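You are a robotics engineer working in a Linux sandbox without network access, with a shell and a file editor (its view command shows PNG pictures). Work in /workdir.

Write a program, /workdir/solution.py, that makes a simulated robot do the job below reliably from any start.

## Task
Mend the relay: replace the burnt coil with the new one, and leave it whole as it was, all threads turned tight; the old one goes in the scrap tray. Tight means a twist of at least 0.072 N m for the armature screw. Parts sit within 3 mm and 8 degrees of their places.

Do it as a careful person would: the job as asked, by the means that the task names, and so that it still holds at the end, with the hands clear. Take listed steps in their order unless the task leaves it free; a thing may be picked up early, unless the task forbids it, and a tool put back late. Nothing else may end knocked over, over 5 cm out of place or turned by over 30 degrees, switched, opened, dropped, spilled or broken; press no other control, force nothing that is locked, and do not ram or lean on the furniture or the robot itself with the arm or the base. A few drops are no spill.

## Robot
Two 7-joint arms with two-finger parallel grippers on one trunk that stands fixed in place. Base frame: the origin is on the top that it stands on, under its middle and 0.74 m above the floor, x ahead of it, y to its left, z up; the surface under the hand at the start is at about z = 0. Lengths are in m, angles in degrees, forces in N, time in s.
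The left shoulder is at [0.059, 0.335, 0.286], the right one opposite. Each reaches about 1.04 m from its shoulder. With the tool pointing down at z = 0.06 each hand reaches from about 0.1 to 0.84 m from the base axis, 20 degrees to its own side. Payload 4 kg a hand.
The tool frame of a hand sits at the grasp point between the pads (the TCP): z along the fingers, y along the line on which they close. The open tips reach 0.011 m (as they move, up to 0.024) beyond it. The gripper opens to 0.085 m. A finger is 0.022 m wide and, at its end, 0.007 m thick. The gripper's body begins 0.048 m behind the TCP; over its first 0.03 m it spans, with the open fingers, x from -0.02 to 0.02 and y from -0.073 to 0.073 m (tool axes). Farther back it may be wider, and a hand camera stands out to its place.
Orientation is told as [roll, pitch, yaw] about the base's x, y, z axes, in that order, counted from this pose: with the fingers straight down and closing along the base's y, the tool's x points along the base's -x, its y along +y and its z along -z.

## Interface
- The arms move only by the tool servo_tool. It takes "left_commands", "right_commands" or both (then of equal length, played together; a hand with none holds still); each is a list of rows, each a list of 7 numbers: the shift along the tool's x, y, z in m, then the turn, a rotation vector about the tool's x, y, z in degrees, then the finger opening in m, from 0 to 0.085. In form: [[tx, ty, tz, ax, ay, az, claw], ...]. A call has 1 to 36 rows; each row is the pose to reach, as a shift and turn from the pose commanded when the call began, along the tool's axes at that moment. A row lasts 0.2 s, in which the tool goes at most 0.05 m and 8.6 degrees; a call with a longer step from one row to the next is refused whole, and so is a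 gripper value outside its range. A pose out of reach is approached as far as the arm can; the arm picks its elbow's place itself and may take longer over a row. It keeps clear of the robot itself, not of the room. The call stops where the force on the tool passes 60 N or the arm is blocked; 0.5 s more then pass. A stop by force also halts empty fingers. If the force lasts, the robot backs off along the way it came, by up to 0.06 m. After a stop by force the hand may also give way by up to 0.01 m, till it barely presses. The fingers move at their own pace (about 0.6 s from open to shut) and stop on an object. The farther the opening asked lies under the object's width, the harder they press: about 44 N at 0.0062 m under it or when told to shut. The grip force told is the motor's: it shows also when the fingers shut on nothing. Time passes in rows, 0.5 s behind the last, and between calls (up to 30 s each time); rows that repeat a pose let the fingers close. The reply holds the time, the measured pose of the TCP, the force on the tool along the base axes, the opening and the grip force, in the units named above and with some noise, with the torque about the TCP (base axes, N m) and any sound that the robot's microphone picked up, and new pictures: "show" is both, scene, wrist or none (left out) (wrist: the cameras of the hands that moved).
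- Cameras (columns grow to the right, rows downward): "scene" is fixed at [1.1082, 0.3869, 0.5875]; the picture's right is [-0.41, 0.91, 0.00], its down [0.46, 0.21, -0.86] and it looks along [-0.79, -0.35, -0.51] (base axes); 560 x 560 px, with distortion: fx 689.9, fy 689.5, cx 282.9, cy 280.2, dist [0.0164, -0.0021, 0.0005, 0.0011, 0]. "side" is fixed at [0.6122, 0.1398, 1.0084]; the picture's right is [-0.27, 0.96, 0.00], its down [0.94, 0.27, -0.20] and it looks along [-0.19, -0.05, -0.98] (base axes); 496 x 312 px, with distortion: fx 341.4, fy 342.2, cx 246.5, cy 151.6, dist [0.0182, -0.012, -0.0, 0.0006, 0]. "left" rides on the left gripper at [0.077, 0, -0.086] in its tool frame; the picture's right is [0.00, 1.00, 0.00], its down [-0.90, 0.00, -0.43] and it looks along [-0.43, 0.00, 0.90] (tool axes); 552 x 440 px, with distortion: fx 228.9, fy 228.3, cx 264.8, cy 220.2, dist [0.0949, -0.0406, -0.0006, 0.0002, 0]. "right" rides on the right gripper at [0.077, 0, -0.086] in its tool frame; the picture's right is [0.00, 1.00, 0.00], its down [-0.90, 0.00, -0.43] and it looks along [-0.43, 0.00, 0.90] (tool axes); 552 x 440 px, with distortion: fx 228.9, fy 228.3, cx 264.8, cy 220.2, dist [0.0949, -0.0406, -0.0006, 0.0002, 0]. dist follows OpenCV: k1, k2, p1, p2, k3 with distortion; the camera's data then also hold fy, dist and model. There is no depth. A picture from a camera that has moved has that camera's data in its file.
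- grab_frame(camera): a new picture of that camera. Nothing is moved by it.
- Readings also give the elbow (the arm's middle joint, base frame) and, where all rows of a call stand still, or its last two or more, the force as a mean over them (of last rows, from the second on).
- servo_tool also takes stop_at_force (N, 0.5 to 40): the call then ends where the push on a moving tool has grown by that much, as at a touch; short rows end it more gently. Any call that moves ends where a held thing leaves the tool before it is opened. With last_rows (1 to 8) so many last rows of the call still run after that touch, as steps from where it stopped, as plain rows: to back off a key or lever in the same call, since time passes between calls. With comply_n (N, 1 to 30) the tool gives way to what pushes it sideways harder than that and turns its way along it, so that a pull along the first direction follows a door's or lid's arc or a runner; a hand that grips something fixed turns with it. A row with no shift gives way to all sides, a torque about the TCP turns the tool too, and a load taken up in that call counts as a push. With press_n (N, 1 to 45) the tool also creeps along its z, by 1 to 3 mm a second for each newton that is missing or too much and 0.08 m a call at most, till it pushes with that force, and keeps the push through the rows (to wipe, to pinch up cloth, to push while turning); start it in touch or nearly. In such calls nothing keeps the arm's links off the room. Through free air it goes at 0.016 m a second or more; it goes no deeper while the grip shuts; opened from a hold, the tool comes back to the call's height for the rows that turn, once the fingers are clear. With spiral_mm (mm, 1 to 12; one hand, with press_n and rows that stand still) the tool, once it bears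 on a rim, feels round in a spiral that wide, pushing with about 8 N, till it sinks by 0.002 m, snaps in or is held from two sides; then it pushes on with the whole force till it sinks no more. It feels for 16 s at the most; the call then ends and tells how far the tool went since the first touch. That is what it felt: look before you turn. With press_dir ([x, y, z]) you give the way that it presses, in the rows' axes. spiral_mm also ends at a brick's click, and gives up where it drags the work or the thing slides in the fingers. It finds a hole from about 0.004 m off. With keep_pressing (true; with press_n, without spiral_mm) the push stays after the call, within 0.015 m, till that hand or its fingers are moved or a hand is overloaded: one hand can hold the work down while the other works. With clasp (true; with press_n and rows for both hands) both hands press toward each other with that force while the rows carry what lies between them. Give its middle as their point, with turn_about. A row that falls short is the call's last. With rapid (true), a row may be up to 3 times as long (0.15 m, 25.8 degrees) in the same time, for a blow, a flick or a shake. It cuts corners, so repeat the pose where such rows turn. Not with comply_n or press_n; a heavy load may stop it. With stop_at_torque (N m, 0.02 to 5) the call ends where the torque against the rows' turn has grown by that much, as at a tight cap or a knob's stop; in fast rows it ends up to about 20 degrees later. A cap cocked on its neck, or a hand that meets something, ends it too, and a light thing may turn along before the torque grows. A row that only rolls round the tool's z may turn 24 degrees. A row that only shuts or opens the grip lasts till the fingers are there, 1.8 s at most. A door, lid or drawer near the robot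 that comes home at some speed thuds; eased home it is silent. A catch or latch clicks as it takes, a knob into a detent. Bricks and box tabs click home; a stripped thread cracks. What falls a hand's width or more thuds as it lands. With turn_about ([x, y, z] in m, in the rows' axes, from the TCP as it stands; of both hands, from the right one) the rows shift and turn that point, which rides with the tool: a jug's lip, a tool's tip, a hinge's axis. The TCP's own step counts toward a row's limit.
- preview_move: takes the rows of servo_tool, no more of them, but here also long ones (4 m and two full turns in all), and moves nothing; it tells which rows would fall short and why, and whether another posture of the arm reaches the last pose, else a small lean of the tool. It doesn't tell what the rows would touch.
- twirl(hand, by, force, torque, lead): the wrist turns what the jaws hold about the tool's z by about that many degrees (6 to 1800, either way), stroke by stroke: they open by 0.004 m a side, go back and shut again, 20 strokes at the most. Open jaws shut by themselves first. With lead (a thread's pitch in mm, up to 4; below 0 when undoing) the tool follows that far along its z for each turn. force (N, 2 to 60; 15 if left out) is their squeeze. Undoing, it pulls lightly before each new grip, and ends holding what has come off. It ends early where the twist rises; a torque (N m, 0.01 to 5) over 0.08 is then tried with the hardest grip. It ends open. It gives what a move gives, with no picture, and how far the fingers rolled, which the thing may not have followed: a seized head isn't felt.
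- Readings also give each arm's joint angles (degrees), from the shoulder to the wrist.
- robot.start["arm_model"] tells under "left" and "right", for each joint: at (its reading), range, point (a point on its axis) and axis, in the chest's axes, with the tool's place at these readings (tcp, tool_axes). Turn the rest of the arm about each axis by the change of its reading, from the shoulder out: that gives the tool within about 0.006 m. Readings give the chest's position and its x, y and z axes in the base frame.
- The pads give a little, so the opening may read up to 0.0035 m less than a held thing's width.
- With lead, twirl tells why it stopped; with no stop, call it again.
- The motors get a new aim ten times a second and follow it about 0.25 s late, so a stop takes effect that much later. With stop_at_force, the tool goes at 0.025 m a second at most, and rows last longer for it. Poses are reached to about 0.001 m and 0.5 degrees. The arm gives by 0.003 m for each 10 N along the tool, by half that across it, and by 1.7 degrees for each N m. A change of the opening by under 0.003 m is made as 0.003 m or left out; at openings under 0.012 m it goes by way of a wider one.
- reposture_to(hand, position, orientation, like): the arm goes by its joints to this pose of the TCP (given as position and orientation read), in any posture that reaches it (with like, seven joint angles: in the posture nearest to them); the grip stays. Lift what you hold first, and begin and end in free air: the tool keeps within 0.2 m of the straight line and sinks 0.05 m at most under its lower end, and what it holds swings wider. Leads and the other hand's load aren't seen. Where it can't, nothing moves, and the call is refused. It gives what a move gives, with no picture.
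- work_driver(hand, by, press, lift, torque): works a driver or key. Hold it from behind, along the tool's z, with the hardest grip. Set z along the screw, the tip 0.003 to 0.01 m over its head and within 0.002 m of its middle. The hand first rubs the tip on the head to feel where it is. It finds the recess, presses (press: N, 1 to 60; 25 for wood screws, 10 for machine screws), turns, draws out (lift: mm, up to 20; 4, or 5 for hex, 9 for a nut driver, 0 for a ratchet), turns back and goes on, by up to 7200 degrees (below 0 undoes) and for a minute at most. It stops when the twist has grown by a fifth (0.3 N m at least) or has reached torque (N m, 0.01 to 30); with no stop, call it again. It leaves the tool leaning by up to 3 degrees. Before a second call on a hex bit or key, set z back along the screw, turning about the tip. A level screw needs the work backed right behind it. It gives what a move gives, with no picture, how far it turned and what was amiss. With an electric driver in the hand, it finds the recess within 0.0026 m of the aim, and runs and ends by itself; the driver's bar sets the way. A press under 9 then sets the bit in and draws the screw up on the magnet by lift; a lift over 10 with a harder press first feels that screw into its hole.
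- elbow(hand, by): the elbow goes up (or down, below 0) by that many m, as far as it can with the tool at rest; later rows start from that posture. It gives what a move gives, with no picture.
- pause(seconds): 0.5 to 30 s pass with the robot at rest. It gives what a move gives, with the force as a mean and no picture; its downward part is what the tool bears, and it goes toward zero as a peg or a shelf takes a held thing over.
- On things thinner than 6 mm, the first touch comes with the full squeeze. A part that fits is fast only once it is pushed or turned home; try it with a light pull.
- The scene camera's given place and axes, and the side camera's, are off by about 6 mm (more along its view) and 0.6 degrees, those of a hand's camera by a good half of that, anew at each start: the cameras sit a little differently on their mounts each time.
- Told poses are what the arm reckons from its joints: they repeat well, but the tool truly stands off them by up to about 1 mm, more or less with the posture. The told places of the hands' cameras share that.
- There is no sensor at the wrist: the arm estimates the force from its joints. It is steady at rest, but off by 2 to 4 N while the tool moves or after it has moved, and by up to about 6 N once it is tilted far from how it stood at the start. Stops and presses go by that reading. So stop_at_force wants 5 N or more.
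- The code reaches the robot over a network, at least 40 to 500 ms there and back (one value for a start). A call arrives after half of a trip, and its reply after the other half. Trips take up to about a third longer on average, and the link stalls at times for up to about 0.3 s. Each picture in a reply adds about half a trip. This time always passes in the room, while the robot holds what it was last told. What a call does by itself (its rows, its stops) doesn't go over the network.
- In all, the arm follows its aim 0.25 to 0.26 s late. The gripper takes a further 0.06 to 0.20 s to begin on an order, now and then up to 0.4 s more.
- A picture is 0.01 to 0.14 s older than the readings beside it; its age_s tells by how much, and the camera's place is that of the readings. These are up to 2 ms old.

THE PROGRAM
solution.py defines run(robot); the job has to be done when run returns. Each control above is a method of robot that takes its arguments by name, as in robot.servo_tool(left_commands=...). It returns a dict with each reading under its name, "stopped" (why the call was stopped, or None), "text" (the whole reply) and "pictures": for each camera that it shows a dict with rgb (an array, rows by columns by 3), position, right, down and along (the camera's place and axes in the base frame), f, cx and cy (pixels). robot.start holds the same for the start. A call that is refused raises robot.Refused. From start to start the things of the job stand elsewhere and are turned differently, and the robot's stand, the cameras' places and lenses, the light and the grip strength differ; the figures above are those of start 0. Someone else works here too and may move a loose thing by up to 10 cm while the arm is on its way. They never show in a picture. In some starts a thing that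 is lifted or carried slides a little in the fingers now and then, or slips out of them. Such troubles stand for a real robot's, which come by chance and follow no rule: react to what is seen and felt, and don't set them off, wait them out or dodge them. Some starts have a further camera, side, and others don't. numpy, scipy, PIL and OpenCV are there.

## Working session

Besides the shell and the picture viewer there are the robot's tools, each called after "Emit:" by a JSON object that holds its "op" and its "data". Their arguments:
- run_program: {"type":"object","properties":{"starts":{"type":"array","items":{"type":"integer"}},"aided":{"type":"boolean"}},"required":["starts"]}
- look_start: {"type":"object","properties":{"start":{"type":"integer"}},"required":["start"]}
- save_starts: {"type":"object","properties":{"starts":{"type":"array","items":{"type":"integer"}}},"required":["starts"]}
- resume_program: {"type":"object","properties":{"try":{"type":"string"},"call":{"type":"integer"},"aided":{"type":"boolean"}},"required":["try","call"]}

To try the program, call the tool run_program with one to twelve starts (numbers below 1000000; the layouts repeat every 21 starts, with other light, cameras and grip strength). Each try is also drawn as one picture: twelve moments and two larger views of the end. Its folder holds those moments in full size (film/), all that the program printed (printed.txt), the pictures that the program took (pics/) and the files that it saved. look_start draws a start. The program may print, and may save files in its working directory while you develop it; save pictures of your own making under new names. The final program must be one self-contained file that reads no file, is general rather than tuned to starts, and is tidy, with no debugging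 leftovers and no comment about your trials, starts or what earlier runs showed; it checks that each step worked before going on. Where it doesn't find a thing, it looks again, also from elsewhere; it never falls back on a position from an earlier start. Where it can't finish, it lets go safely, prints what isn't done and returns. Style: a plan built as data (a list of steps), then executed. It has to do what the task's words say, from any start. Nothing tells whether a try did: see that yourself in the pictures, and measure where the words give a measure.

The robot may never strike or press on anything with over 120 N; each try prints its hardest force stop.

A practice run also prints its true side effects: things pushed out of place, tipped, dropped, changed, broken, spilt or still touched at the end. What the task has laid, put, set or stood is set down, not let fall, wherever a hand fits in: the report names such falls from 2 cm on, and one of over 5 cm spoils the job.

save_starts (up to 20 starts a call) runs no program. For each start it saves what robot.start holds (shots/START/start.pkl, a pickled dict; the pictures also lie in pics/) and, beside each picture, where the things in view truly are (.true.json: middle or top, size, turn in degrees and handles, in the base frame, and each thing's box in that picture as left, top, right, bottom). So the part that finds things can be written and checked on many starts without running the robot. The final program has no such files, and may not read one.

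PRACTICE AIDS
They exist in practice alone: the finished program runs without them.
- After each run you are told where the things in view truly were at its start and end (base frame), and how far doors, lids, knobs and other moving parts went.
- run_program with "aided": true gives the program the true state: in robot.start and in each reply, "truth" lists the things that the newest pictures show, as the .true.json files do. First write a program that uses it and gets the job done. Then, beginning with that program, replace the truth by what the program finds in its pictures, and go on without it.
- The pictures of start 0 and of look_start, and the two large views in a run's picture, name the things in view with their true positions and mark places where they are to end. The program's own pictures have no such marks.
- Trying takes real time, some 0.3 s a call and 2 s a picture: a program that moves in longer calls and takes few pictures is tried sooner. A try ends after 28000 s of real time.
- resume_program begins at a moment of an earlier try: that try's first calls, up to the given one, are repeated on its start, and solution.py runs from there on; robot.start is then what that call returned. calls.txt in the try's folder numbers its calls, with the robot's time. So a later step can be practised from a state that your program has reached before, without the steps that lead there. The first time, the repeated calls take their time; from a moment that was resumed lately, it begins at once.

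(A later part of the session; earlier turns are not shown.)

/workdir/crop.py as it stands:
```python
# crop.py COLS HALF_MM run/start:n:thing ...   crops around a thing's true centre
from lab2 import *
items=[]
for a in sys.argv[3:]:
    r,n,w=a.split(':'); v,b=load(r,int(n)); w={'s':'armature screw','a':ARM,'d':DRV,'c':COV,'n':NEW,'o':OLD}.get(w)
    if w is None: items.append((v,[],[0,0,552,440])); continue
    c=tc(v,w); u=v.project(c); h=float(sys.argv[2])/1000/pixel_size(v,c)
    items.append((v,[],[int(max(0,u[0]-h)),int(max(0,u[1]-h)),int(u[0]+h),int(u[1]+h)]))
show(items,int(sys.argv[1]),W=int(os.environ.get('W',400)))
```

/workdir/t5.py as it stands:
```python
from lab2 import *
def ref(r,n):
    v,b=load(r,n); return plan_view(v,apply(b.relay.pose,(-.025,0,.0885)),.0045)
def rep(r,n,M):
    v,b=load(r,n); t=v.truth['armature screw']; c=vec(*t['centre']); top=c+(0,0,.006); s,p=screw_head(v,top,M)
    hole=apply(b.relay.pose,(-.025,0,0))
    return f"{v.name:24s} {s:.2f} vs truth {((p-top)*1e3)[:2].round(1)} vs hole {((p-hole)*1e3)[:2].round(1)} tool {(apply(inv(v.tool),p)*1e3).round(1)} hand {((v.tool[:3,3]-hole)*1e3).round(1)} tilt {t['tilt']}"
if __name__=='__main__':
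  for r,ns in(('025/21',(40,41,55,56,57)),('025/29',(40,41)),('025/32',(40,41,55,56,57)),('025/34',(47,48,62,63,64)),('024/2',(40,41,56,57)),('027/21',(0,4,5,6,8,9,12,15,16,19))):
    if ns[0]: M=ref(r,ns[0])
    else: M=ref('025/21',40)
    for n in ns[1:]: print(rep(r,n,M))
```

Emit:
{"op": "run_program", "data": {"starts": [0,1,3,5,6,7,9,13], "aided": true}}

```text
start 0: the program ran to its end; ended at 1058 s after 442 calls; force stops 0; side effects: none; picture: runs/036_start0/film.png
truly, at the start (base frame, m): coil middle [0.709, 0.01, 0.029], turned -149.0 degrees; relay armature middle [0.452, 0.07, 0.084], turned -180.0 degrees; armature screw middle [0.425, 0.07, 0.077], turned -180.0 degrees; relay cover middle [0.45, 0.07, 0.06], turned -180.0 degrees; burnt coil middle [0.456, 0.07, 0.053], turned -180.0 degrees; scrap tray top [0.221, -0.025, 0.004], turned 161.0 degrees; leaflet middle [0.414, -0.254, 0.133], turned -177.0 degrees; cross screwdriver middle [0.232, 0.132, 0.015], turned 0.0 degrees; scrap tray middle [0.221, -0.025, 0.015], turned 161.0 degrees
truly, at the end (base frame, m): coil middle [0.709, 0.01, 0.029], turned -149.0 degrees; relay armature middle [0.452, 0.07, 0.084], turned -180.0 degrees; armature screw middle [0.425, 0.07, 0.077], turned -180.0 degrees; relay cover middle [0.622, 0.272, 0.044], turned -178.0 degrees; burnt coil middle [0.456, 0.07, 0.053], turned -180.0 degrees; scrap tray top [0.221, -0.025, 0.004], turned 161.0 degrees; kitting board middle [0.726, 0.061, 0.008], turned 160.0 degrees; leaflet middle [0.414, -0.254, 0.133], turned -177.0 degrees; cross screwdriver middle [0.232, 0.132, 0.015], turned 0.0 degrees
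snap the cover on: the cover has to be stood up first
snap the cover on: the cover has to be stood up first
snap the cover on: the cover has to be stood up first
snap the cover on: the cover has to be stood up first
snap the cover on: the cover has to be stood up first
snap the cover on: the cover has to be stood up first
snap the cover on: the cover has to be stood up first
snap the cover on: the cover has to be stood up first
snap the cover on: the cover has to be stood up first
snap the cover on: the cover has to be stood up first
snap the cover on: the cover has to be stood up first
snap the cover on: the cover has to be stood up first
snap the cover on: the cover has to be stood up first
snap the cover on: the cover has to be stood up first
snap the cover on: the cover has to be stood up first
snap the cover on: the cover has to be stood up first
snap the cover on: the cover has to be stood up first
snap the cover on: the cover has to be stood up first
snap the cover on: the cover has to be stood up first
snap the cover on: the cover has to be stood up first
snap the cover on: the cover has to be stood up first
Not done: snap the cover on; take the hands clear
calls 442 time 1057.7

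start 1: the program crashed; ended at 189 s after 48 calls; force stops 5, the hardest at 87 N; side effects: relay cover is still touched; picture: runs/036_start1/film.png
truly, at the start (base frame, m): coil middle [0.71, 0.095, 0.029], turned 120.0 degrees; relay armature middle [0.502, 0.07, 0.084], turned 180.0 degrees; armature screw middle [0.475, 0.07, 0.077], turned 180.0 degrees; relay cover middle [0.5, 0.07, 0.06], turned 180.0 degrees; burnt coil middle [0.506, 0.07, 0.053], turned 180.0 degrees; scrap tray top [0.178, 0.007, 0.004], turned 171.0 degrees; leaflet middle [0.401, -0.2, 0.133], turned 170.0 degrees; scrap tray middle [0.178, 0.007, 0.015], turned 171.0 degrees; cross screwdriver middle [0.188, 0.196, 0.015], turned -14.0 degrees
truly, at the end (base frame, m): coil middle [0.71, 0.095, 0.029], turned 120.0 degrees; relay armature middle [0.502, 0.067, 0.084], turned 175.0 degrees; armature screw middle [0.475, 0.07, 0.077], turned 179.0 degrees; relay cover middle [0.513, 0.279, 0.036], turned -174.0 degrees; burnt coil middle [0.506, 0.07, 0.053], turned 180.0 degrees; scrap tray top [0.178, 0.007, 0.004], turned 171.0 degrees; cross screwdriver middle [0.188, 0.196, 0.015], turned -14.0 degrees; leaflet middle [0.396, -0.218, 0.133], turned 168.0 degrees; kitting board middle [0.816, 0.044, 0.008], turned -155.0 degrees; scrap tray middle [0.178, 0.007, 0.015], turned 171.0 degrees
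op); the commanded pose is now the measured one
drop: the left hand was stopped: stopped in row 5 (left hand): the force on the tool passed its limit at 84 N (the readings are from after the stop); the commanded pose is now the measured one
drop: the left hand was stopped: stopped in row 5 (left hand): the force on the tool passed its limit at 87 N (the readings are from after the stop); the commanded pose is now the measured one
drop: the left hand was stopped: stopped in row 4 (left hand): the force on the tool passed its limit at 77 N (the readings are from after the stop); the commanded pose is now the measured one
drop: the left hand was stopped: stopped in row 4 (left hand): the force on the tool passed its limit at 79 N (the readings are from after the stop); the commanded pose is now the measured one
take the cover off: the left hand was stopped: stopped in row 2 (left hand): the arm was blocked (hand on something outside); the commanded pose is now the measured one
Traceback (most recent call last):
  File "solution.py", line 2034, in run
    old(robot); log('END',{n:(t['centre'],t['yaw'],t['tilt']) for n,t in D.truth.items()}); print('calls',D.calls,'time',D.t)
    ~~~^^^^^^^
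  File "solution.py", line 1897, in run
    action(job, *arguments)
    ~~~~~~^^^^^^^^^^^^^^^^^
  File "solution.py", line 2024, in g
    try: return f(job,*a)
                ~^^^^^^^^
  File "solution.py", line 1454, in set_aside
    self.lift(part)
    ~~~~~~~~~^^^^^^
  File "solution.py", line 1433, in lift
    self.pick(left, part)
    ~~~~~~~~~^^^^^^^^^^^^
  File "solution.py", line 1265, in pick
    hollow = self.feel_cover(part.pose, 0.015) < -0.005
             ~~~~~~~~~~~~~~~^^^^^^^^^^^^^^^^^^
  File "solution.py", line 1134, in feel_cover
    high = left.touch_down(touch[2, 3])
  File "solution.py", line 1943, in <lambda>
    old=getattr(cls,name); setattr(cls,name,lambda s,*a,**k:f(old,s,*a,**k))
                                                            ~^^^^^^^^^^^^^^
  File "solution.py", line 1989, in _
    r=old(s,g); log(' lower',s.part.name,f'{r*1e3:.1f}',s.pose[:2,3]*1e3,'q',np.round(s.read('joint angles')),err(s.part,s.pose@s.held)); return r
                             ^^^^^^^^^^^
AttributeError: 'NoneType' object has no attribute 'name'

start 3: the program ran to its end; ended at 1670 s after 316 calls; force stops 0; side effects: none; picture: runs/036_start3/film.png
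truly, at the start (base frame, m): coil middle [0.825, 0.22, 0.029], turned -122.0 degrees; relay armature middle [0.552, 0.07, 0.084], turned 180.0 degrees; armature screw middle [0.525, 0.07, 0.077], turned 180.0 degrees; relay cover middle [0.55, 0.07, 0.06], turned 180.0 degrees; burnt coil middle [0.556, 0.07, 0.053], turned 180.0 degrees; scrap tray top [0.28, -0.044, 0.004], turned 174.0 degrees; leaflet middle [0.654, -0.182, 0.133], turned -161.0 degrees; scrap tray middle [0.28, -0.044, 0.015], turned 174.0 degrees; cross screwdriver middle [0.243, 0.083, 0.015], turned -11.0 degrees
truly, at the end (base frame, m): coil middle [0.825, 0.22, 0.029], turned -122.0 degrees; relay armature middle [0.552, 0.07, 0.084], turned 180.0 degrees; armature screw middle [0.525, 0.07, 0.077], turned 180.0 degrees; relay cover middle [0.619, 0.27, 0.044], turned 0.0 degrees; burnt coil middle [0.556, 0.07, 0.053], turned 180.0 degrees; scrap tray top [0.28, -0.044, 0.004], turned 174.0 degrees; leaflet middle [0.654, -0.182, 0.133], turned -161.0 degrees
snap the cover on: the cover has to be stood up first
snap the cover on: the cover has to be stood up first
snap the cover on: the cover is not where it was
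snap the cover on: the cover has to be stood up first
snap the cover on: the cover has been moved
snap the cover on: the cover has to be stood up first
snap the cover on: the cover has been moved
snap the cover on: the cover has to be stood up first
snap the cover on: the cover has been moved
snap the cover on: the cover has to be stood up first
snap the cover on: the cover has been moved
snap the cover on: the cover has to be stood up first
snap the cover on: the cover has been moved
snap the cover on: the cover has to be stood up first
snap the cover on: the cover has been moved
snap the cover on: the cover has to be stood up first
snap the cover on: the cover has been moved
snap the cover on: the cover has to be stood up first
snap the cover on: the cover has been moved
snap the cover on: the cover has to be stood up first
snap the cover on: the cover has been moved
Not done: snap the cover on; take the hands clear
calls 316 time 1670.2

start 5: the program crashed; ended at 136 s after 40 calls; force stops 0; side effects: relay cover is still touched; picture: runs/036_start5/film.png
truly, at the start (base frame, m): coil middle [0.692, 0.152, 0.029], turned 61.0 degrees; relay armature middle [0.502, 0.12, 0.084], turned 180.0 degrees; armature screw middle [0.475, 0.12, 0.077], turned 180.0 degrees; relay cover middle [0.5, 0.12, 0.06], turned 180.0 degrees; burnt coil middle [0.506, 0.12, 0.053], turned 180.0 degrees; scrap tray top [0.229, -0.014, 0.004], turned -163.0 degrees; scrap tray middle [0.229, -0.014, 0.015], turned -163.0 degrees; leaflet middle [0.63, -0.154, 0.133], turned 163.0 degrees
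truly, at the end (base frame, m): coil middle [0.692, 0.152, 0.029], turned 61.0 degrees; relay armature middle [0.502, 0.12, 0.084], turned 180.0 degrees; armature screw middle [0.475, 0.12, 0.077], turned 180.0 degrees; relay cover middle [0.601, 0.34, 0.036], turned 180.0 degrees; burnt coil middle [0.506, 0.12, 0.053], turned 180.0 degrees; scrap tray top [0.229, -0.014, 0.004], turned -163.0 degrees; kitting board middle [0.721, 0.184, 0.008], turned 178.0 degrees; leaflet middle [0.63, -0.154, 0.133], turned 163.0 degrees
drop: a pose is out of the left hand's reach
Traceback (most recent call last):
  File "solution.py", line 2034, in run
    old(robot); log('END',{n:(t['centre'],t['yaw'],t['tilt']) for n,t in D.truth.items()}); print('calls',D.calls,'time',D.t)
    ~~~^^^^^^^
  File "solution.py", line 1897, in run
    action(job, *arguments)
    ~~~~~~^^^^^^^^^^^^^^^^^
  File "solution.py", line 2039, in _drop_cover
    L,c=job.left,job.cover; job.lift(c)
                            ~~~~~~~~^^^
  File "solution.py", line 1433, in lift
    self.pick(left, part)
    ~~~~~~~~~^^^^^^^^^^^^
  File "solution.py", line 1265, in pick
    hollow = self.feel_cover(part.pose, 0.015) < -0.005
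             ~~~~~~~~~~~~~~~^^^^^^^^^^^^^^^^^^
  File "solution.py", line 1134, in feel_cover
    high = left.touch_down(touch[2, 3])
  File "solution.py", line 1943, in <lambda>
    old=getattr(cls,name); setattr(cls,name,lambda s,*a,**k:f(old,s,*a,**k))
                                                            ~^^^^^^^^^^^^^^
  File "solution.py", line 1989, in _
    r=old(s,g); log(' lower',s.part.name,f'{r*1e3:.1f}',s.pose[:2,3]*1e3,'q',np.round(s.read('joint angles')),err(s.part,s.pose@s.held)); return r
                             ^^^^^^^^^^^
AttributeError: 'NoneType' object has no attribute 'name'

start 6: the program crashed; ended at 132 s after 40 calls; force stops 0; side effects: relay cover is still touched; picture: runs/036_start6/film.png
truly, at the start (base frame, m): coil middle [0.691, 0.051, 0.021], turned -112.0 degrees; relay armature middle [0.552, 0.07, 0.084], turned -180.0 degrees; armature screw middle [0.525, 0.07, 0.077], turned -180.0 degrees; relay cover middle [0.55, 0.07, 0.06], turned -180.0 degrees; burnt coil middle [0.556, 0.07, 0.053], turned -180.0 degrees; scrap tray top [0.232, 0.01, 0.004], turned -170.0 degrees; leaflet middle [0.436, -0.235, 0.133], turned -168.0 degrees; cross screwdriver middle [0.314, 0.207, 0.015], turned 15.0 degrees; scrap tray middle [0.232, 0.01, 0.015], turned -170.0 degrees
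truly, at the end (base frame, m): coil middle [0.691, 0.051, 0.021], turned -112.0 degrees; relay armature middle [0.552, 0.07, 0.084], turned -180.0 degrees; armature screw middle [0.525, 0.07, 0.077], turned -180.0 degrees; relay cover middle [0.621, 0.271, 0.036], turned 180.0 degrees; burnt coil middle [0.556, 0.07, 0.053], turned -180.0 degrees; scrap tray top [0.232, 0.01, 0.004], turned -170.0 degrees; cross screwdriver middle [0.314, 0.207, 0.015], turned 15.0 degrees; kitting board middle [0.83, 0.03, 0.008], turned -180.0 degrees; leaflet middle [0.436, -0.235, 0.133], turned -168.0 degrees
drop: a pose is out of the left hand's reach
Traceback (most recent call last):
  File "solution.py", line 2034, in run
    old(robot); log('END',{n:(t['centre'],t['yaw'],t['tilt']) for n,t in D.truth.items()}); print('calls',D.calls,'time',D.t)
    ~~~^^^^^^^
  File "solution.py", line 1897, in run
    action(job, *arguments)
    ~~~~~~^^^^^^^^^^^^^^^^^
  File "solution.py", line 2039, in _drop_cover
    L,c=job.left,job.cover; job.lift(c)
                            ~~~~~~~~^^^
  File "solution.py", line 1433, in lift
    self.pick(left, part)
    ~~~~~~~~~^^^^^^^^^^^^
  File "solution.py", line 1265, in pick
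    hollow = self.feel_cover(part.pose, 0.015) < -0.005
             ~~~~~~~~~~~~~~~^^^^^^^^^^^^^^^^^^
  File "solution.py", line 1134, in feel_cover
    high = left.touch_down(touch[2, 3])
  File "solution.py", line 1943, in <lambda>
    old=getattr(cls,name); setattr(cls,name,lambda s,*a,**k:f(old,s,*a,**k))
                                                            ~^^^^^^^^^^^^^^
  File "solution.py", line 1989, in _
    r=old(s,g); log(' lower',s.part.name,f'{r*1e3:.1f}',s.pose[:2,3]*1e3,'q',np.round(s.read('joint angles')),err(s.part,s.pose@s.held)); return r
                             ^^^^^^^^^^^
AttributeError: 'NoneType' object has no attribute 'name'

start 7: the program crashed; ended at 345 s after 103 calls; force stops 0; side effects: relay cover is still touched; picture: runs/036_start7/film.png
truly, at the start (base frame, m): coil middle [0.843, 0.182, 0.021], turned -175.0 degrees; relay armature middle [0.502, 0.07, 0.084], turned 180.0 degrees; armature screw middle [0.475, 0.07, 0.077], turned 180.0 degrees; relay cover middle [0.5, 0.07, 0.06], turned 180.0 degrees; burnt coil middle [0.506, 0.07, 0.053], turned 180.0 degrees; scrap tray top [0.329, -0.003, 0.004], turned 169.0 degrees; leaflet middle [0.46, -0.241, 0.133], turned -166.0 degrees; scrap tray middle [0.329, -0.003, 0.015], turned 169.0 degrees; cross screwdriver middle [0.228, 0.203, 0.015], turned -25.0 degrees
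truly, at the end (base frame, m): coil middle [0.843, 0.182, 0.021], turned -175.0 degrees; relay armature middle [0.502, 0.07, 0.084], turned 180.0 degrees; armature screw middle [0.475, 0.07, 0.077], turned 180.0 degrees; relay cover middle [0.62, 0.269, 0.036], turned 91.0 degrees; burnt coil middle [0.506, 0.07, 0.053], turned 180.0 degrees; scrap tray top [0.329, -0.003, 0.004], turned 169.0 degrees; kitting board middle [0.78, 0.03, 0.008], turned 180.0 degrees; leaflet middle [0.46, -0.241, 0.133], turned -166.0 degrees; scrap tray middle [0.329, -0.003, 0.015], turned 169.0 degrees; cross screwdriver middle [0.228, 0.203, 0.015], turned -25.0 degrees
drop: the cover slipped from the left hand
drop: the cover slipped from the left hand
drop: a pose is out of the left hand's reach
drop: a pose is out of the left hand's reach
Traceback (most recent call last):
  File "solution.py", line 2034, in run
    old(robot); log('END',{n:(t['centre'],t['yaw'],t['tilt']) for n,t in D.truth.items()}); print('calls',D.calls,'time',D.t)
    ~~~^^^^^^^
  File "solution.py", line 1897, in run
    action(job, *arguments)
    ~~~~~~^^^^^^^^^^^^^^^^^
  File "solution.py", line 2039, in _drop_cover
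    L,c=job.left,job.cover; job.lift(c)
                            ~~~~~~~~^^^
  File "solution.py", line 1433, in lift
    self.pick(left, part)
    ~~~~~~~~~^^^^^^^^^^^^
  File "solution.py", line 1265, in pick
    hollow = self.feel_cover(part.pose, 0.015) < -0.005
             ~~~~~~~~~~~~~~~^^^^^^^^^^^^^^^^^^
  File "solution.py", line 1134, in feel_cover
    high = left.touch_down(touch[2, 3])
  File "solution.py", line 1943, in <lambda>
    old=getattr(cls,name); setattr(cls,name,lambda s,*a,**k:f(old,s,*a,**k))
                                                            ~^^^^^^^^^^^^^^
  File "solution.py", line 1989, in _
    r=old(s,g); log(' lower',s.part.name,f'{r*1e3:.1f}',s.pose[:2,3]*1e3,'q',np.round(s.read('joint angles')),err(s.part,s.pose@s.held)); return r
                             ^^^^^^^^^^^
AttributeError: 'NoneType' object has no attribute 'name'

start 9: the program crashed; ended at 127 s after 41 calls; force stops 0; side effects: relay cover is still touched; picture: runs/036_start9/film.png
truly, at the start (base frame, m): coil middle [0.79, 0.258, 0.021], turned -97.0 degrees; relay armature middle [0.402, 0.07, 0.084], turned 180.0 degrees; armature screw middle [0.375, 0.07, 0.077], turned 180.0 degrees; relay cover middle [0.4, 0.07, 0.06], turned 180.0 degrees; burnt coil middle [0.406, 0.07, 0.053], turned 180.0 degrees; scrap tray top [0.14, 0.002, 0.004], turned 166.0 degrees; leaflet middle [0.406, -0.237, 0.133], turned -165.0 degrees; scrap tray middle [0.14, 0.002, 0.015], turned 166.0 degrees; cross screwdriver middle [0.167, 0.129, 0.015], turned -12.0 degrees
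truly, at the end (base frame, m): coil middle [0.79, 0.258, 0.021], turned -97.0 degrees; relay armature middle [0.402, 0.07, 0.084], turned 180.0 degrees; armature screw middle [0.375, 0.07, 0.077], turned 180.0 degrees; relay cover middle [0.62, 0.27, 0.036], turned 180.0 degrees; burnt coil middle [0.406, 0.07, 0.053], turned 180.0 degrees; scrap tray top [0.14, 0.002, 0.004], turned 166.0 degrees; kitting board middle [0.68, 0.03, 0.008], turned 180.0 degrees; leaflet middle [0.406, -0.237, 0.133], turned -165.0 degrees
drop: a pose is out of the left hand's reach
Traceback (most recent call last):
  File "solution.py", line 2034, in run
    old(robot); log('END',{n:(t['centre'],t['yaw'],t['tilt']) for n,t in D.truth.items()}); print('calls',D.calls,'time',D.t)
    ~~~^^^^^^^
  File "solution.py", line 1897, in run
    action(job, *arguments)
    ~~~~~~^^^^^^^^^^^^^^^^^
  File "solution.py", line 2039, in _drop_cover
    L,c=job.left,job.cover; job.lift(c)
                            ~~~~~~~~^^^
  File "solution.py", line 1433, in lift
    self.pick(left, part)
    ~~~~~~~~~^^^^^^^^^^^^
  File "solution.py", line 1265, in pick
    hollow = self.feel_cover(part.pose, 0.015) < -0.005
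             ~~~~~~~~~~~~~~~^^^^^^^^^^^^^^^^^^
  File "solution.py", line 1134, in feel_cover
    high = left.touch_down(touch[2, 3])
  File "solution.py", line 1943, in <lambda>
    old=getattr(cls,name); setattr(cls,name,lambda s,*a,**k:f(old,s,*a,**k))
                                                            ~^^^^^^^^^^^^^^
  File "solution.py", line 1989, in _
    r=old(s,g); log(' lower',s.part.name,f'{r*1e3:.1f}',s.pose[:2,3]*1e3,'q',np.round(s.read('joint angles')),err(s.part,s.pose@s.held)); return r
                             ^^^^^^^^^^^
AttributeError: 'NoneType' object has no attribute 'name'

start 13: the program crashed; ended at 164 s after 41 calls; force stops 0; side effects: relay cover is still touched; picture: runs/036_start13/film.png
truly, at the start (base frame, m): coil middle [0.593, 0.078, 0.024], turned -111.0 degrees; relay armature middle [0.502, 0.07, 0.084], turned -180.0 degrees; armature screw middle [0.475, 0.07, 0.077], turned -180.0 degrees; relay cover middle [0.5, 0.07, 0.06], turned -180.0 degrees; burnt coil middle [0.506, 0.07, 0.053], turned -180.0 degrees; scrap tray top [0.187, -0.031, 0.004], turned -167.0 degrees; leaflet middle [0.481, -0.242, 0.133], turned 170.0 degrees; cross screwdriver middle [0.314, 0.136, 0.015], turned 29.0 degrees; scrap tray middle [0.187, -0.031, 0.015], turned -167.0 degrees
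truly, at the end (base frame, m): coil middle [0.593, 0.078, 0.024], turned -111.0 degrees; relay armature middle [0.502, 0.07, 0.084], turned -180.0 degrees; armature screw middle [0.475, 0.07, 0.077], turned -180.0 degrees; relay cover middle [0.426, 0.327, 0.036], turned -156.0 degrees; burnt coil middle [0.506, 0.07, 0.053], turned -180.0 degrees; scrap tray top [0.187, -0.031, 0.004], turned -167.0 degrees; cross screwdriver middle [0.314, 0.136, 0.015], turned 29.0 degrees; leaflet middle [0.481, -0.242, 0.133], turned 170.0 degrees; scrap tray middle [0.187, -0.031, 0.015], turned -167.0 degrees
Traceback (most recent call last):
  File "solution.py", line 2034, in run
    old(robot); log('END',{n:(t['centre'],t['yaw'],t['tilt']) for n,t in D.truth.items()}); print('calls',D.calls,'time',D.t)
    ~~~^^^^^^^
  File "solution.py", line 1897, in run
    action(job, *arguments)
    ~~~~~~^^^^^^^^^^^^^^^^^
  File "solution.py", line 2024, in g
    try: return f(job,*a)
                ~^^^^^^^^
  File "solution.py", line 1454, in set_aside
    self.lift(part)
    ~~~~~~~~~^^^^^^
  File "solution.py", line 1433, in lift
    self.pick(left, part)
    ~~~~~~~~~^^^^^^^^^^^^
  File "solution.py", line 1265, in pick
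    hollow = self.feel_cover(part.pose, 0.015) < -0.005
             ~~~~~~~~~~~~~~~^^^^^^^^^^^^^^^^^^
  File "solution.py", line 1134, in feel_cover
    high = left.touch_down(touch[2, 3])
  File "solution.py", line 1943, in <lambda>
    old=getattr(cls,name); setattr(cls,name,lambda s,*a,**k:f(old,s,*a,**k))
                                                            ~^^^^^^^^^^^^^^
  File "solution.py", line 1989, in _
    r=old(s,g); log(' lower',s.part.name,f'{r*1e3:.1f}',s.pose[:2,3]*1e3,'q',np.round(s.read('joint angles')),err(s.part,s.pose@s.held)); return r
                             ^^^^^^^^^^^
AttributeError: 'NoneType' object has no attribute 'name'
```

```bash
cd /workdir && W=200 ./lg 036/0 24 110 | grep -v "== " | cut -c1-190 | head -50; echo; W=170 ./lg 036/3 60 150 | grep -v "== " | head -42
```

```text
[25 t125] DROP 1
[26 t127] AT relay cover [0.623, 0.212, 0.044] yaw -167.0 tilt 90
[30 t142] match cover lost 009_find 0.60 d [0.08 -0.01 0.] err [-7.37 1.67 -9.45] yaw -6.9 tilt 0/90
[30 t142] match cover lost 009_find 0.76 d [0.01 0.01 0.] err [-1.11 1.04 -1.] yaw -0.8 tilt 90/90
[30 t142] match cover lost 009_find 0.64 d [-3.6 -0.83 0.] err [-24.91 3.82 -17.2] yaw -1.2 tilt 90/90
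[30 t142] search cover 009_find 0.76 [621.89 213.04 43.] err [-1.11 1.04 -1.] yaw -0.8 tilt 90/90
[33 t161] match cover lost 010_find 0.72 d [1.17 0.72 0.] err [0.06 1.76 -1.] yaw -0.0 tilt 90/90
[36 t169] match cover loose 011_pick 0.78 d [-0.42 -2.62 0.] err [-0.37 -0.86 -1.] yaw -3.2 tilt 90/90
[37 t174] match cover loose 012_pick 0.74 d [4.02 2.34 0.] err [3.65 1.48 -1.] yaw 2.1 tilt 90/90
[43 t187] close left True 0.0555 [1.2, -2.5, 0.9] [0.0, -30.1, 15.1] q [32. 40. 15. 110. 52. 11. 92.]
[44 t189] INHAND relay cover left [-1.86 0.05 34.37] belief [-4.22 0. 36.55] yaw -83.0 tilt 90 z 0.056
[44 t189] spot cover [584.75 271.23 43.] 0
[45 t192] SLIDE relay cover left [11.24 -1.33 55.86] belief [-4.22 0. 36.55] yaw -90.0 tilt 90 z 0.045
[47 t195] lower cover 26.5 [598.1 270.8] q [14. 33. 6. 117. 62. 1. 109.] err [4.08 0.97 24.5] yaw 0.2 tilt 90/90
[47 t195] spot cover [564.75 231.23 43.] 0
[50 t201] lower cover 26.8 [578. 231.1] q [23. 32. 11. 119. 60. 1. 105.] err [3.77 0.99 24.64] yaw -83.3 tilt 90/90
[51 t203] AT relay cover [0.596, 0.228, 0.044] yaw 180.0 tilt 90
[53 t206] match cover parked 013_release 0.65 d [-2.74 -3.45 0.] err [1.26 -0.22 -1.] yaw -0.7 tilt 90/90
[56 t211] match cover parked 014_pick 0.64 d [-3.01 0.59 0.] err [-1.75 0.37 -1.] yaw -0.3 tilt 90/90
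[57 t216] match cover parked 015_pick 0.66 d [1.03 -0.43 0.] err [-0.73 -0.06 -1.] yaw -0.4 tilt 90/90
[63 t229] close left True 0.0551 [2.3, -1.3, 2.7] [-0.4, -30.2, -0.1] q [31. 37. 22. 121. 43. -8. 120.]
[64 t231] INHAND relay cover left [-4.96 0.79 36.2] belief [-4.01 0. 36.59] yaw 108.0 tilt 90 z 0.056
[64 t231] TROUBLE Retry the cover has to be stood up first ['fit_cover:1614']
[64 t231] spot cover [584.75 271.23 43.] 0
[67 t240] lower cover 0.3 [599.1 271.4] q [20. 37. 16. 118. 48. -6. 122.] err [-1.03 -0.62 -0.7] yaw -3.0 tilt 90/90
[68 t241] AT relay cover [0.621, 0.272, 0.044] yaw -180.0 tilt 90
[70 t245] match cover parked 016_release 0.67 d [0.15 0.98 0.] err [-0.85 0.21 -1.] yaw 0.9 tilt 90/90
[73 t250] match cover parked 017_pick 0.68 d [1.8 0.49 0.] err [0.95 0.69 -1.] yaw 1.2 tilt 90/90
[74 t256] match cover parked 018_pick 0.70 d [-1.51 -0.57 0.] err [-0.56 0.12 -1.] yaw 0.9 tilt 90/90
[80 t268] close left True 0.0551 [0.6, -1.0, 1.8] [0.1, -30.1, 0.7] q [18. 37. 12. 118. 31. -4. 138.]
[81 t270] INHAND relay cover left [-4.72 0.37 36.14] belief [-3.23 0. 35.98] yaw -21.0 tilt 90 z 0.056
[81 t270] TROUBLE Retry the cover has to be stood up first ['fit_cover:1614']
[81 t270] spot cover [584.75 271.23 43.] 0
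[82 t272] SLIDE relay cover left [5.46 0.11 59.88] belief [-3.23 0. 35.98] yaw -89.0 tilt 90 z 0.044
[84 t276] lower cover 26.2 [599.5 271.5] q [15. 33. 9. 117. 33. 0. 138.] err [-4.56 -0.36 25.27] yaw 34.6 tilt 90/90
[84 t276] spot cover [564.75 231.23 43.] 0
[87 t282] lower cover 26.5 [579.5 231.6] q [25. 32. 14. 119. 31. -0. 134.] err [-4.66 -0.46 25.5] yaw 54.9 tilt 90/90
[88 t284] AT relay cover [0.604, 0.231, 0.044] yaw -180.0 tilt 90
[90 t288] match cover parked 019_release 0.70 d [3.97 0.22 0.] err [-0.03 0.45 -1.] yaw 0.7 tilt 90/90
[93 t292] match cover parked 020_pick 0.69 d [1.2 0.17 0.] err [1.17 0.62 -1.] yaw 0.9 tilt 90/90
[94 t298] match cover parked 021_pick 0.69 d [3.58 -2.37 0.] err [4.74 -1.75 -1.] yaw -0.9 tilt 90/90
[98 t307] close left True 0.0551 [1.8, -0.9, 1.1] [0.4, -30.0, -0.9] q [28. 37. 18. 118. 40. -4. 124.]
[99 t309] INHAND relay cover left [0.45 1.15 33.35] belief [-3.4 0. 36.61] yaw 86.0 tilt 90 z 0.056
[99 t309] TROUBLE Retry the cover has to be stood up first ['fit_cover:1614']
[99 t309] spot cover [584.75 271.23 43.] 0
[103 t319] lower cover -0.1 [599.5 270.9] q [19. 37. 14. 118. 44. -5. 125.] err [4.8 -0.99 -1.07] yaw 62.3 tilt 90/90
[104 t321] AT relay cover [0.616, 0.272, 0.044] yaw -179.0 tilt 90
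[106 t324] match cover parked 022_release 0.67 d [-2.18 -0.04 0.] err [1.82 -0.81 -1.] yaw 0.3 tilt 90/90
[109 t329] match cover parked 023_pick 0.70 d [-1.32 0.43 0.] err [0.5 -0.38 -1.] yaw -0.3 tilt 90/90
[110 t335] match cover parked 024_pick 0.71 d [3.83 -1.78 0.] err [4.33 -2.16 -1.] yaw -1.2 tilt 90/90

[64 t217] close left True 0.0559 [1.7, -0.3, 0.1] [0.0, -30.4, -2.4] q [13. 38. 7. 114. -146. 2. -40.]
[65 t218] INHAND relay cover left [-4.55 0.48 38.79] belief [-3.47 0. 36.79] yaw -138.0 tilt 90 z 0.055
[65 t218] TROUBLE Retry the cover has to be stood up first ['fit_cover:1614']
[65 t218] spot cover [584.75 269.72 44.22] 180
[71 t229] lower cover 0.3 [598.4 269.8] q [18. 37. 13. 118. -147. 6. -44.] err [-0.93 -1.24 0.56] yaw -16.1 tilt 90/90
[72 t230] AT relay cover [0.621, 0.271, 0.044] yaw 2.0 tilt 90
[74 t233] match cover parked 016_release 0.41 d [1.64 0.6 0.] err [0.64 -0.67 0.22] yaw -0.6 tilt 90/90
[74 t233] match cover loose 016_release 0.45 d [-0.06 0.1 0.] err [-8.73 101.28 -8.23] yaw -6.9 tilt 0/90
[74 t233] match cover loose 016_release 0.41 d [-0.01 -0. 0.] err [0.61 -0.7 0.22] yaw -0.6 tilt 90/90
[74 t233] match cover loose 016_release 0.44 d [0.51 0.07 0.] err [28.13 121.47 -15.98] yaw -84.3 tilt 90/90
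[74 t233] search cover 016_release 0.45 [612.27 372.28 35.77] err [-8.73 101.28 -8.23] yaw -6.9 tilt 0/90
[77 t266] match cover parked 017_pick 0.41 d [-0.2 -0.04 0.] err [0.43 -0.71 0.22] yaw -0.4 tilt 90/90
[77 t266] match cover loose 017_pick 0.43 d [-0.27 -0.33 0.] err [6.83 -4.16 -8.23] yaw -5.6 tilt 0/90
[77 t266] match cover loose 017_pick 0.44 d [-0.05 0.04 0.] err [-0.61 -3.86 0.22] yaw -10.7 tilt 90/90
[77 t266] match cover loose 017_pick 0.47 d [0.2 -0.05 0.] err [90.12 122.32 -15.98] yaw -0.5 tilt 90/90
[77 t266] search cover 017_pick 0.47 [711.12 393.32 28.02] err [90.12 122.32 -15.98] yaw -0.5 tilt 90/90
[78 t286] match cover parked 018_pick 0.48 d [-1.23 -0. 0.] err [-0.79 -0.72 0.22] yaw -0.1 tilt 90/90
[78 t286] match cover loose 018_pick 0.47 d [1.01 -0.43 0.] err [-29.99 144.2 -8.23] yaw -4.6 tilt 0/90
[78 t286] match cover loose 018_pick 0.50 d [-0.19 0.04 0.] err [110.75 11.61 0.22] yaw 86.7 tilt 90/90
[78 t286] match cover loose 018_pick 0.52 d [0.39 -0.04 0.] err [5.35 142.96 -15.98] yaw -2.4 tilt 90/90
[78 t286] search cover 018_pick 0.52 [626.35 413.96 28.02] err [5.35 142.96 -15.98] yaw -2.4 tilt 90/90
[84 t326] close left True 0.0547 [0.9, -3.7, -0.7] [0.1, -29.7, 2.0] q [19. 37. 13. 117. -146. 3. -47.]
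[85 t327] INHAND relay cover left [-5.26 -0.57 37.19] belief [-3.73 0. 36.07] yaw -147.0 tilt 90 z 0.056
[85 t327] TROUBLE Retry the cover has to be stood up first ['fit_cover:1614']
[85 t327] spot cover [584.75 269.72 44.22] 180
[89 t336] lower cover 0.0 [599.6 270.1] q [17. 37. 12. 117. -144. 4. -46.] err [-1.24 0.16 0.26] yaw -15.0 tilt 90/90
[90 t337] AT relay cover [0.622, 0.27, 0.044] yaw 0.0 tilt 90
[92 t339] match cover parked 019_release 0.40 d [1.05 0.13 0.] err [-0.95 -0.15 0.22] yaw -0.2 tilt 90/90
[92 t339] match cover loose 019_release 0.48 d [0.47 0.2 0.] err [63.56 138.5 -8.23] yaw -4.1 tilt 0/90
[92 t339] match cover loose 019_release 0.41 d [0.98 0.24 0.] err [2.5 -4.37 0.22] yaw -10.4 tilt 90/90
[92 t339] match cover loose 019_release 0.50 d [-0.07 2.58 0.] err [49.34 153.43 -15.98] yaw 0.6 tilt 90/90
[92 t339] search cover 019_release 0.50 [671.34 423.43 28.02] err [49.34 153.43 -15.98] yaw 0.6 tilt 90/90
[96 t379] match cover loose 020_pick 0.22 d [5.94 0.2 0.] err [55.29 153.62 -15.98] yaw -4.0 tilt 90/90
[96 t379] match cover loose 020_pick 0.48 d [8.35 -1.77 0.] err [-4.88 190.93 -8.23] yaw 82.9 tilt 0/90
[96 t379] match cover loose 020_pick 0.50 d [0.64 1.97 0.] err [-26.13 187.69 0.22] yaw 84.8 tilt 90/90
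[96 t379] match cover loose 020_pick 0.49 d [-0.17 0.38 0.] err [96.58 182.85 -15.98] yaw 85.6 tilt 90/90
[96 t379] search cover 020_pick 0.50 [595.87 457.69 44.22] err [-26.13 187.69 0.22] yaw 84.8 tilt 90/90
[96 t379] TROUBLE Retry the cover is not where it was ['fit_cover:1612', 'lift:1433', 'pick:1263', 'look:1256', 'follow:1152']
[99 t414] match cover lost 021_find 0.46 d [0.01 -0.07 0.] err [226.66 140.3 -8.23] yaw 4.2 tilt 0/90
[99 t414] match cover lost 021_find 0.41 d [-0.04 0.01 0.] err [222.01 136.82 0.22] yaw 12.7 tilt 90/90
[99 t414] match cover lost 021_find 0.45 d [-0.99 0.28 0.] err [213.49 204.06 -15.98] yaw -11.9 tilt 90/90
[99 t414] search cover 021_find 0.46 [848.66 410.3 35.77] err [226.66 140.3 -8.23] yaw 4.2 tilt 0/90
```

```bash
cd /workdir && W=500 ./py crop.py 3 100 036/3:19:f 036/3:21:f 036/3:13:f && sed -n 1,60p dev/lab.py | cut -c1-200; cat /tmp/t5.py | cut -c1-250
```

```text
import sys,glob,pickle,time,os
sys.path.insert(0,'/workdir/dev')
from data import *
for m in os.environ.get('MODS','geom shape view parts find').split():
    exec(compile(open(f'/workdir/dev/m_{m}.py').read(),f'/workdir/dev/m_{m}.py','exec'))
np.set_printoptions(precision=2,suppress=True,linewidth=200)
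NOM=frame((.077,0,-.086),Rotation.from_matrix(np.array([[0,1,0],[-.903,0,-.43],[-.43,0,.903]]).T).as_matrix())
class FH:
    def __init__(s,side): s.side=side; s.mount=NOM.copy(); s.balance=None
class Run:
    def __init__(s,name,cal=True):
        s.name=name.replace('/','_start'); s.h={k:FH(k) for k in('left','right')}; s.relay={}
        f=f'/workdir/runs/{s.name}/cal.pkl'
        if cal and os.path.exists(f):
            for k,(M,P) in pickle.load(open(f,'rb')).items(): s.h[k].mount=M; s.relay[k]=P
    def views(s,pat): return [s.load(f) for f in files(s.name,pat)]
    def view(s,pat,i=0): return s.load(files(s.name,pat)[i])
    def load(s,f):
        d=raw(f); h=s.h[d['side']]; L=d['last']; h.pose=frame(L[h.side+'_position'],facing(*L[h.side+'_orientation'])); h.width=L[h.side+'_gripper_width']
        v=View(d['pic'],h); v.truth=d.get("truth"); v.width=h.width; v.last=L; v.name=d['name']; v.poses={k:frame(L[k+'_position'],facing(*L[k+'_orientation'])) for k in s.h}; v.extra=d; return v
def show(items,cols=3,W=560,fn='/workdir/m.png',dot=18,gamma=.75):
    ims=[];L=[]
    for v,uvs,box in items:
        if box is None:
            a=np.vstack(uvs); a=np.clip(a,0,v.size); c=(a.min(0)+a.max(0))/2; r=(a.max(0)-a.min(0)).max()/2+10
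            box=[int(max(0,c[0]-r)),int(max(0,c[1]-r)),int(c[0]+r),int(c[1]+r)]
        x0,y0,x1,y1=box; im=v.rgb[y0:y1,x0:x1,::-1]; k=W/max(im.shape[:2])
        im=cv2.resize(im,None,fx=k,fy=k,interpolation=cv2.INTER_CUBIC); im=(255*(np.clip(im,0,255)/255.)**gamma).astype(np.uint8).copy()
        for uv,col in zip(uvs,[(0,255,0),(255,0,255),(255,255,0),(0,0,255)]):
            for u in uv: cv2.circle(im,(int(((u[0]-x0+.5)*k-.5)*16),int(((u[1]-y0+.5)*k-.5)*16)),dot,col,-1,cv2.LINE_AA,4)
        ims.append(im);L.append(v.name)
    cv2.imwrite(fn,montage(ims,cols,L))
def ov(v,sol,P,sp=3,others=()): return v.project(apply(P,v.outline(sol,P,sp,others)[0]))
def tc(v,n): return vec(*v.truth[n]['centre'])
DRV,COV,ARM,OLD,NEW='cross screwdriver','relay cover','relay armature','burnt coil','coil'
R21=[f'021/{n}' for n in(0,2,4,9,11,15,16,17)]
def joint(groups,geo0,gsig,reaches=(3,2.5,2,1.5,1.5,1.5),faint=1.,gap=.003):
    """groups: list of (sig, fn(g,x)->[(view,solids,pose,others)]); returns geometry and per-group parameters"""
    names=list(geo0); g0=np.array([geo0[k] for k in names],float); g=g0.copy(); gs=np.array([gsig.get(k,gsig.get('*',1)) for k in names],float)
    X=[np.zeros(len(s)) for s,_ in groups]; ng=len(g)
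    class G:
        def __init__(s,g): s.__dict__.update(zip(names,g))
    def pts(v,sol,P,eye):
        E=[s.edges(eye,gap) for s in sol]; return np.vstack([e[0] for e in E]),np.vstack([e[1] for e in E])
    for reach in reaches:
        B=[]
        for (sig,fn),x in zip(groups,X):
            sig=np.array(sig,float); K=[]; r=[]; st=[]
            for v,sol,P,oth in fn(G(g),x):
                eye=apply(inv(P),v.pose[:3,3]); p,t=pts(v,sol,P,eye); uv=v.project(apply(P,p)); a=v.project(apply(P,p+1e-3*t))-uv; l=np.linalg.norm(a,axis=1)
                if oth is None: ok=l>.2
                else: ok=v.visible(sol,P,p,oth)&(l>.25)
                n=a[ok,::-1]*(1,-1)/l[ok,None]; K.append((ok,uv[ok],n,eye))
                if ok.any(): o,s_=v.nearest_edges(uv[ok],n,reach); r.append(o); st.append(s_)
            r=np.concatenate(r); st=np.concatenate(st); J=[]
            for i in range(ng+len(x)):
                for h in(1e-3,-1e-3):
                    gg=g.copy(); xx=x.copy()
                    if i<ng: gg[i]+=h*gs[i]
                    else: xx[i-ng]+=h*sig[i-ng]
from lab2 import *
exec(open('/tmp/t4.py').read().split("if __name__")[0])
from multiprocessing import Pool
def f(a):
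    r,n=a; v,b=load(r,n); p=b.cover; t=v.truth[COV]; P=truepose(p,t); p.lose(); t0=time.time()
    if n<9: 
        _,b=load(r,9); p=b.cover; p.lose()
    sc,Q=b.search(p,v,vec(.5,.15,0),.3)
    return f"{r} {n} T{t['tilt']} true {refine(p,v,P,LEVEL)[0]:.2f} seen {v.sees(apply(P,p.points)).mean():.1f} found {sc:.2f} err {norm(apply(Q,p.middle)-t['centre'])*1e3:.0f} up {abs(Q[2,:3]).argmax()} {time.time()-t0:.0f}s"
A=[(r,n) for r,ns in (('031/47',(17,18,19,20,24,27,1,2)),('035/42',(124,126,127,136,137,1,3)),('031/43',(17,81,82,1)),('032/60',(73,75,2)),('031/56',(94,96))) for n in ns]
cv2.setNumThreads(1)
for l in Pool(2).imap(f,A): print(l)
```

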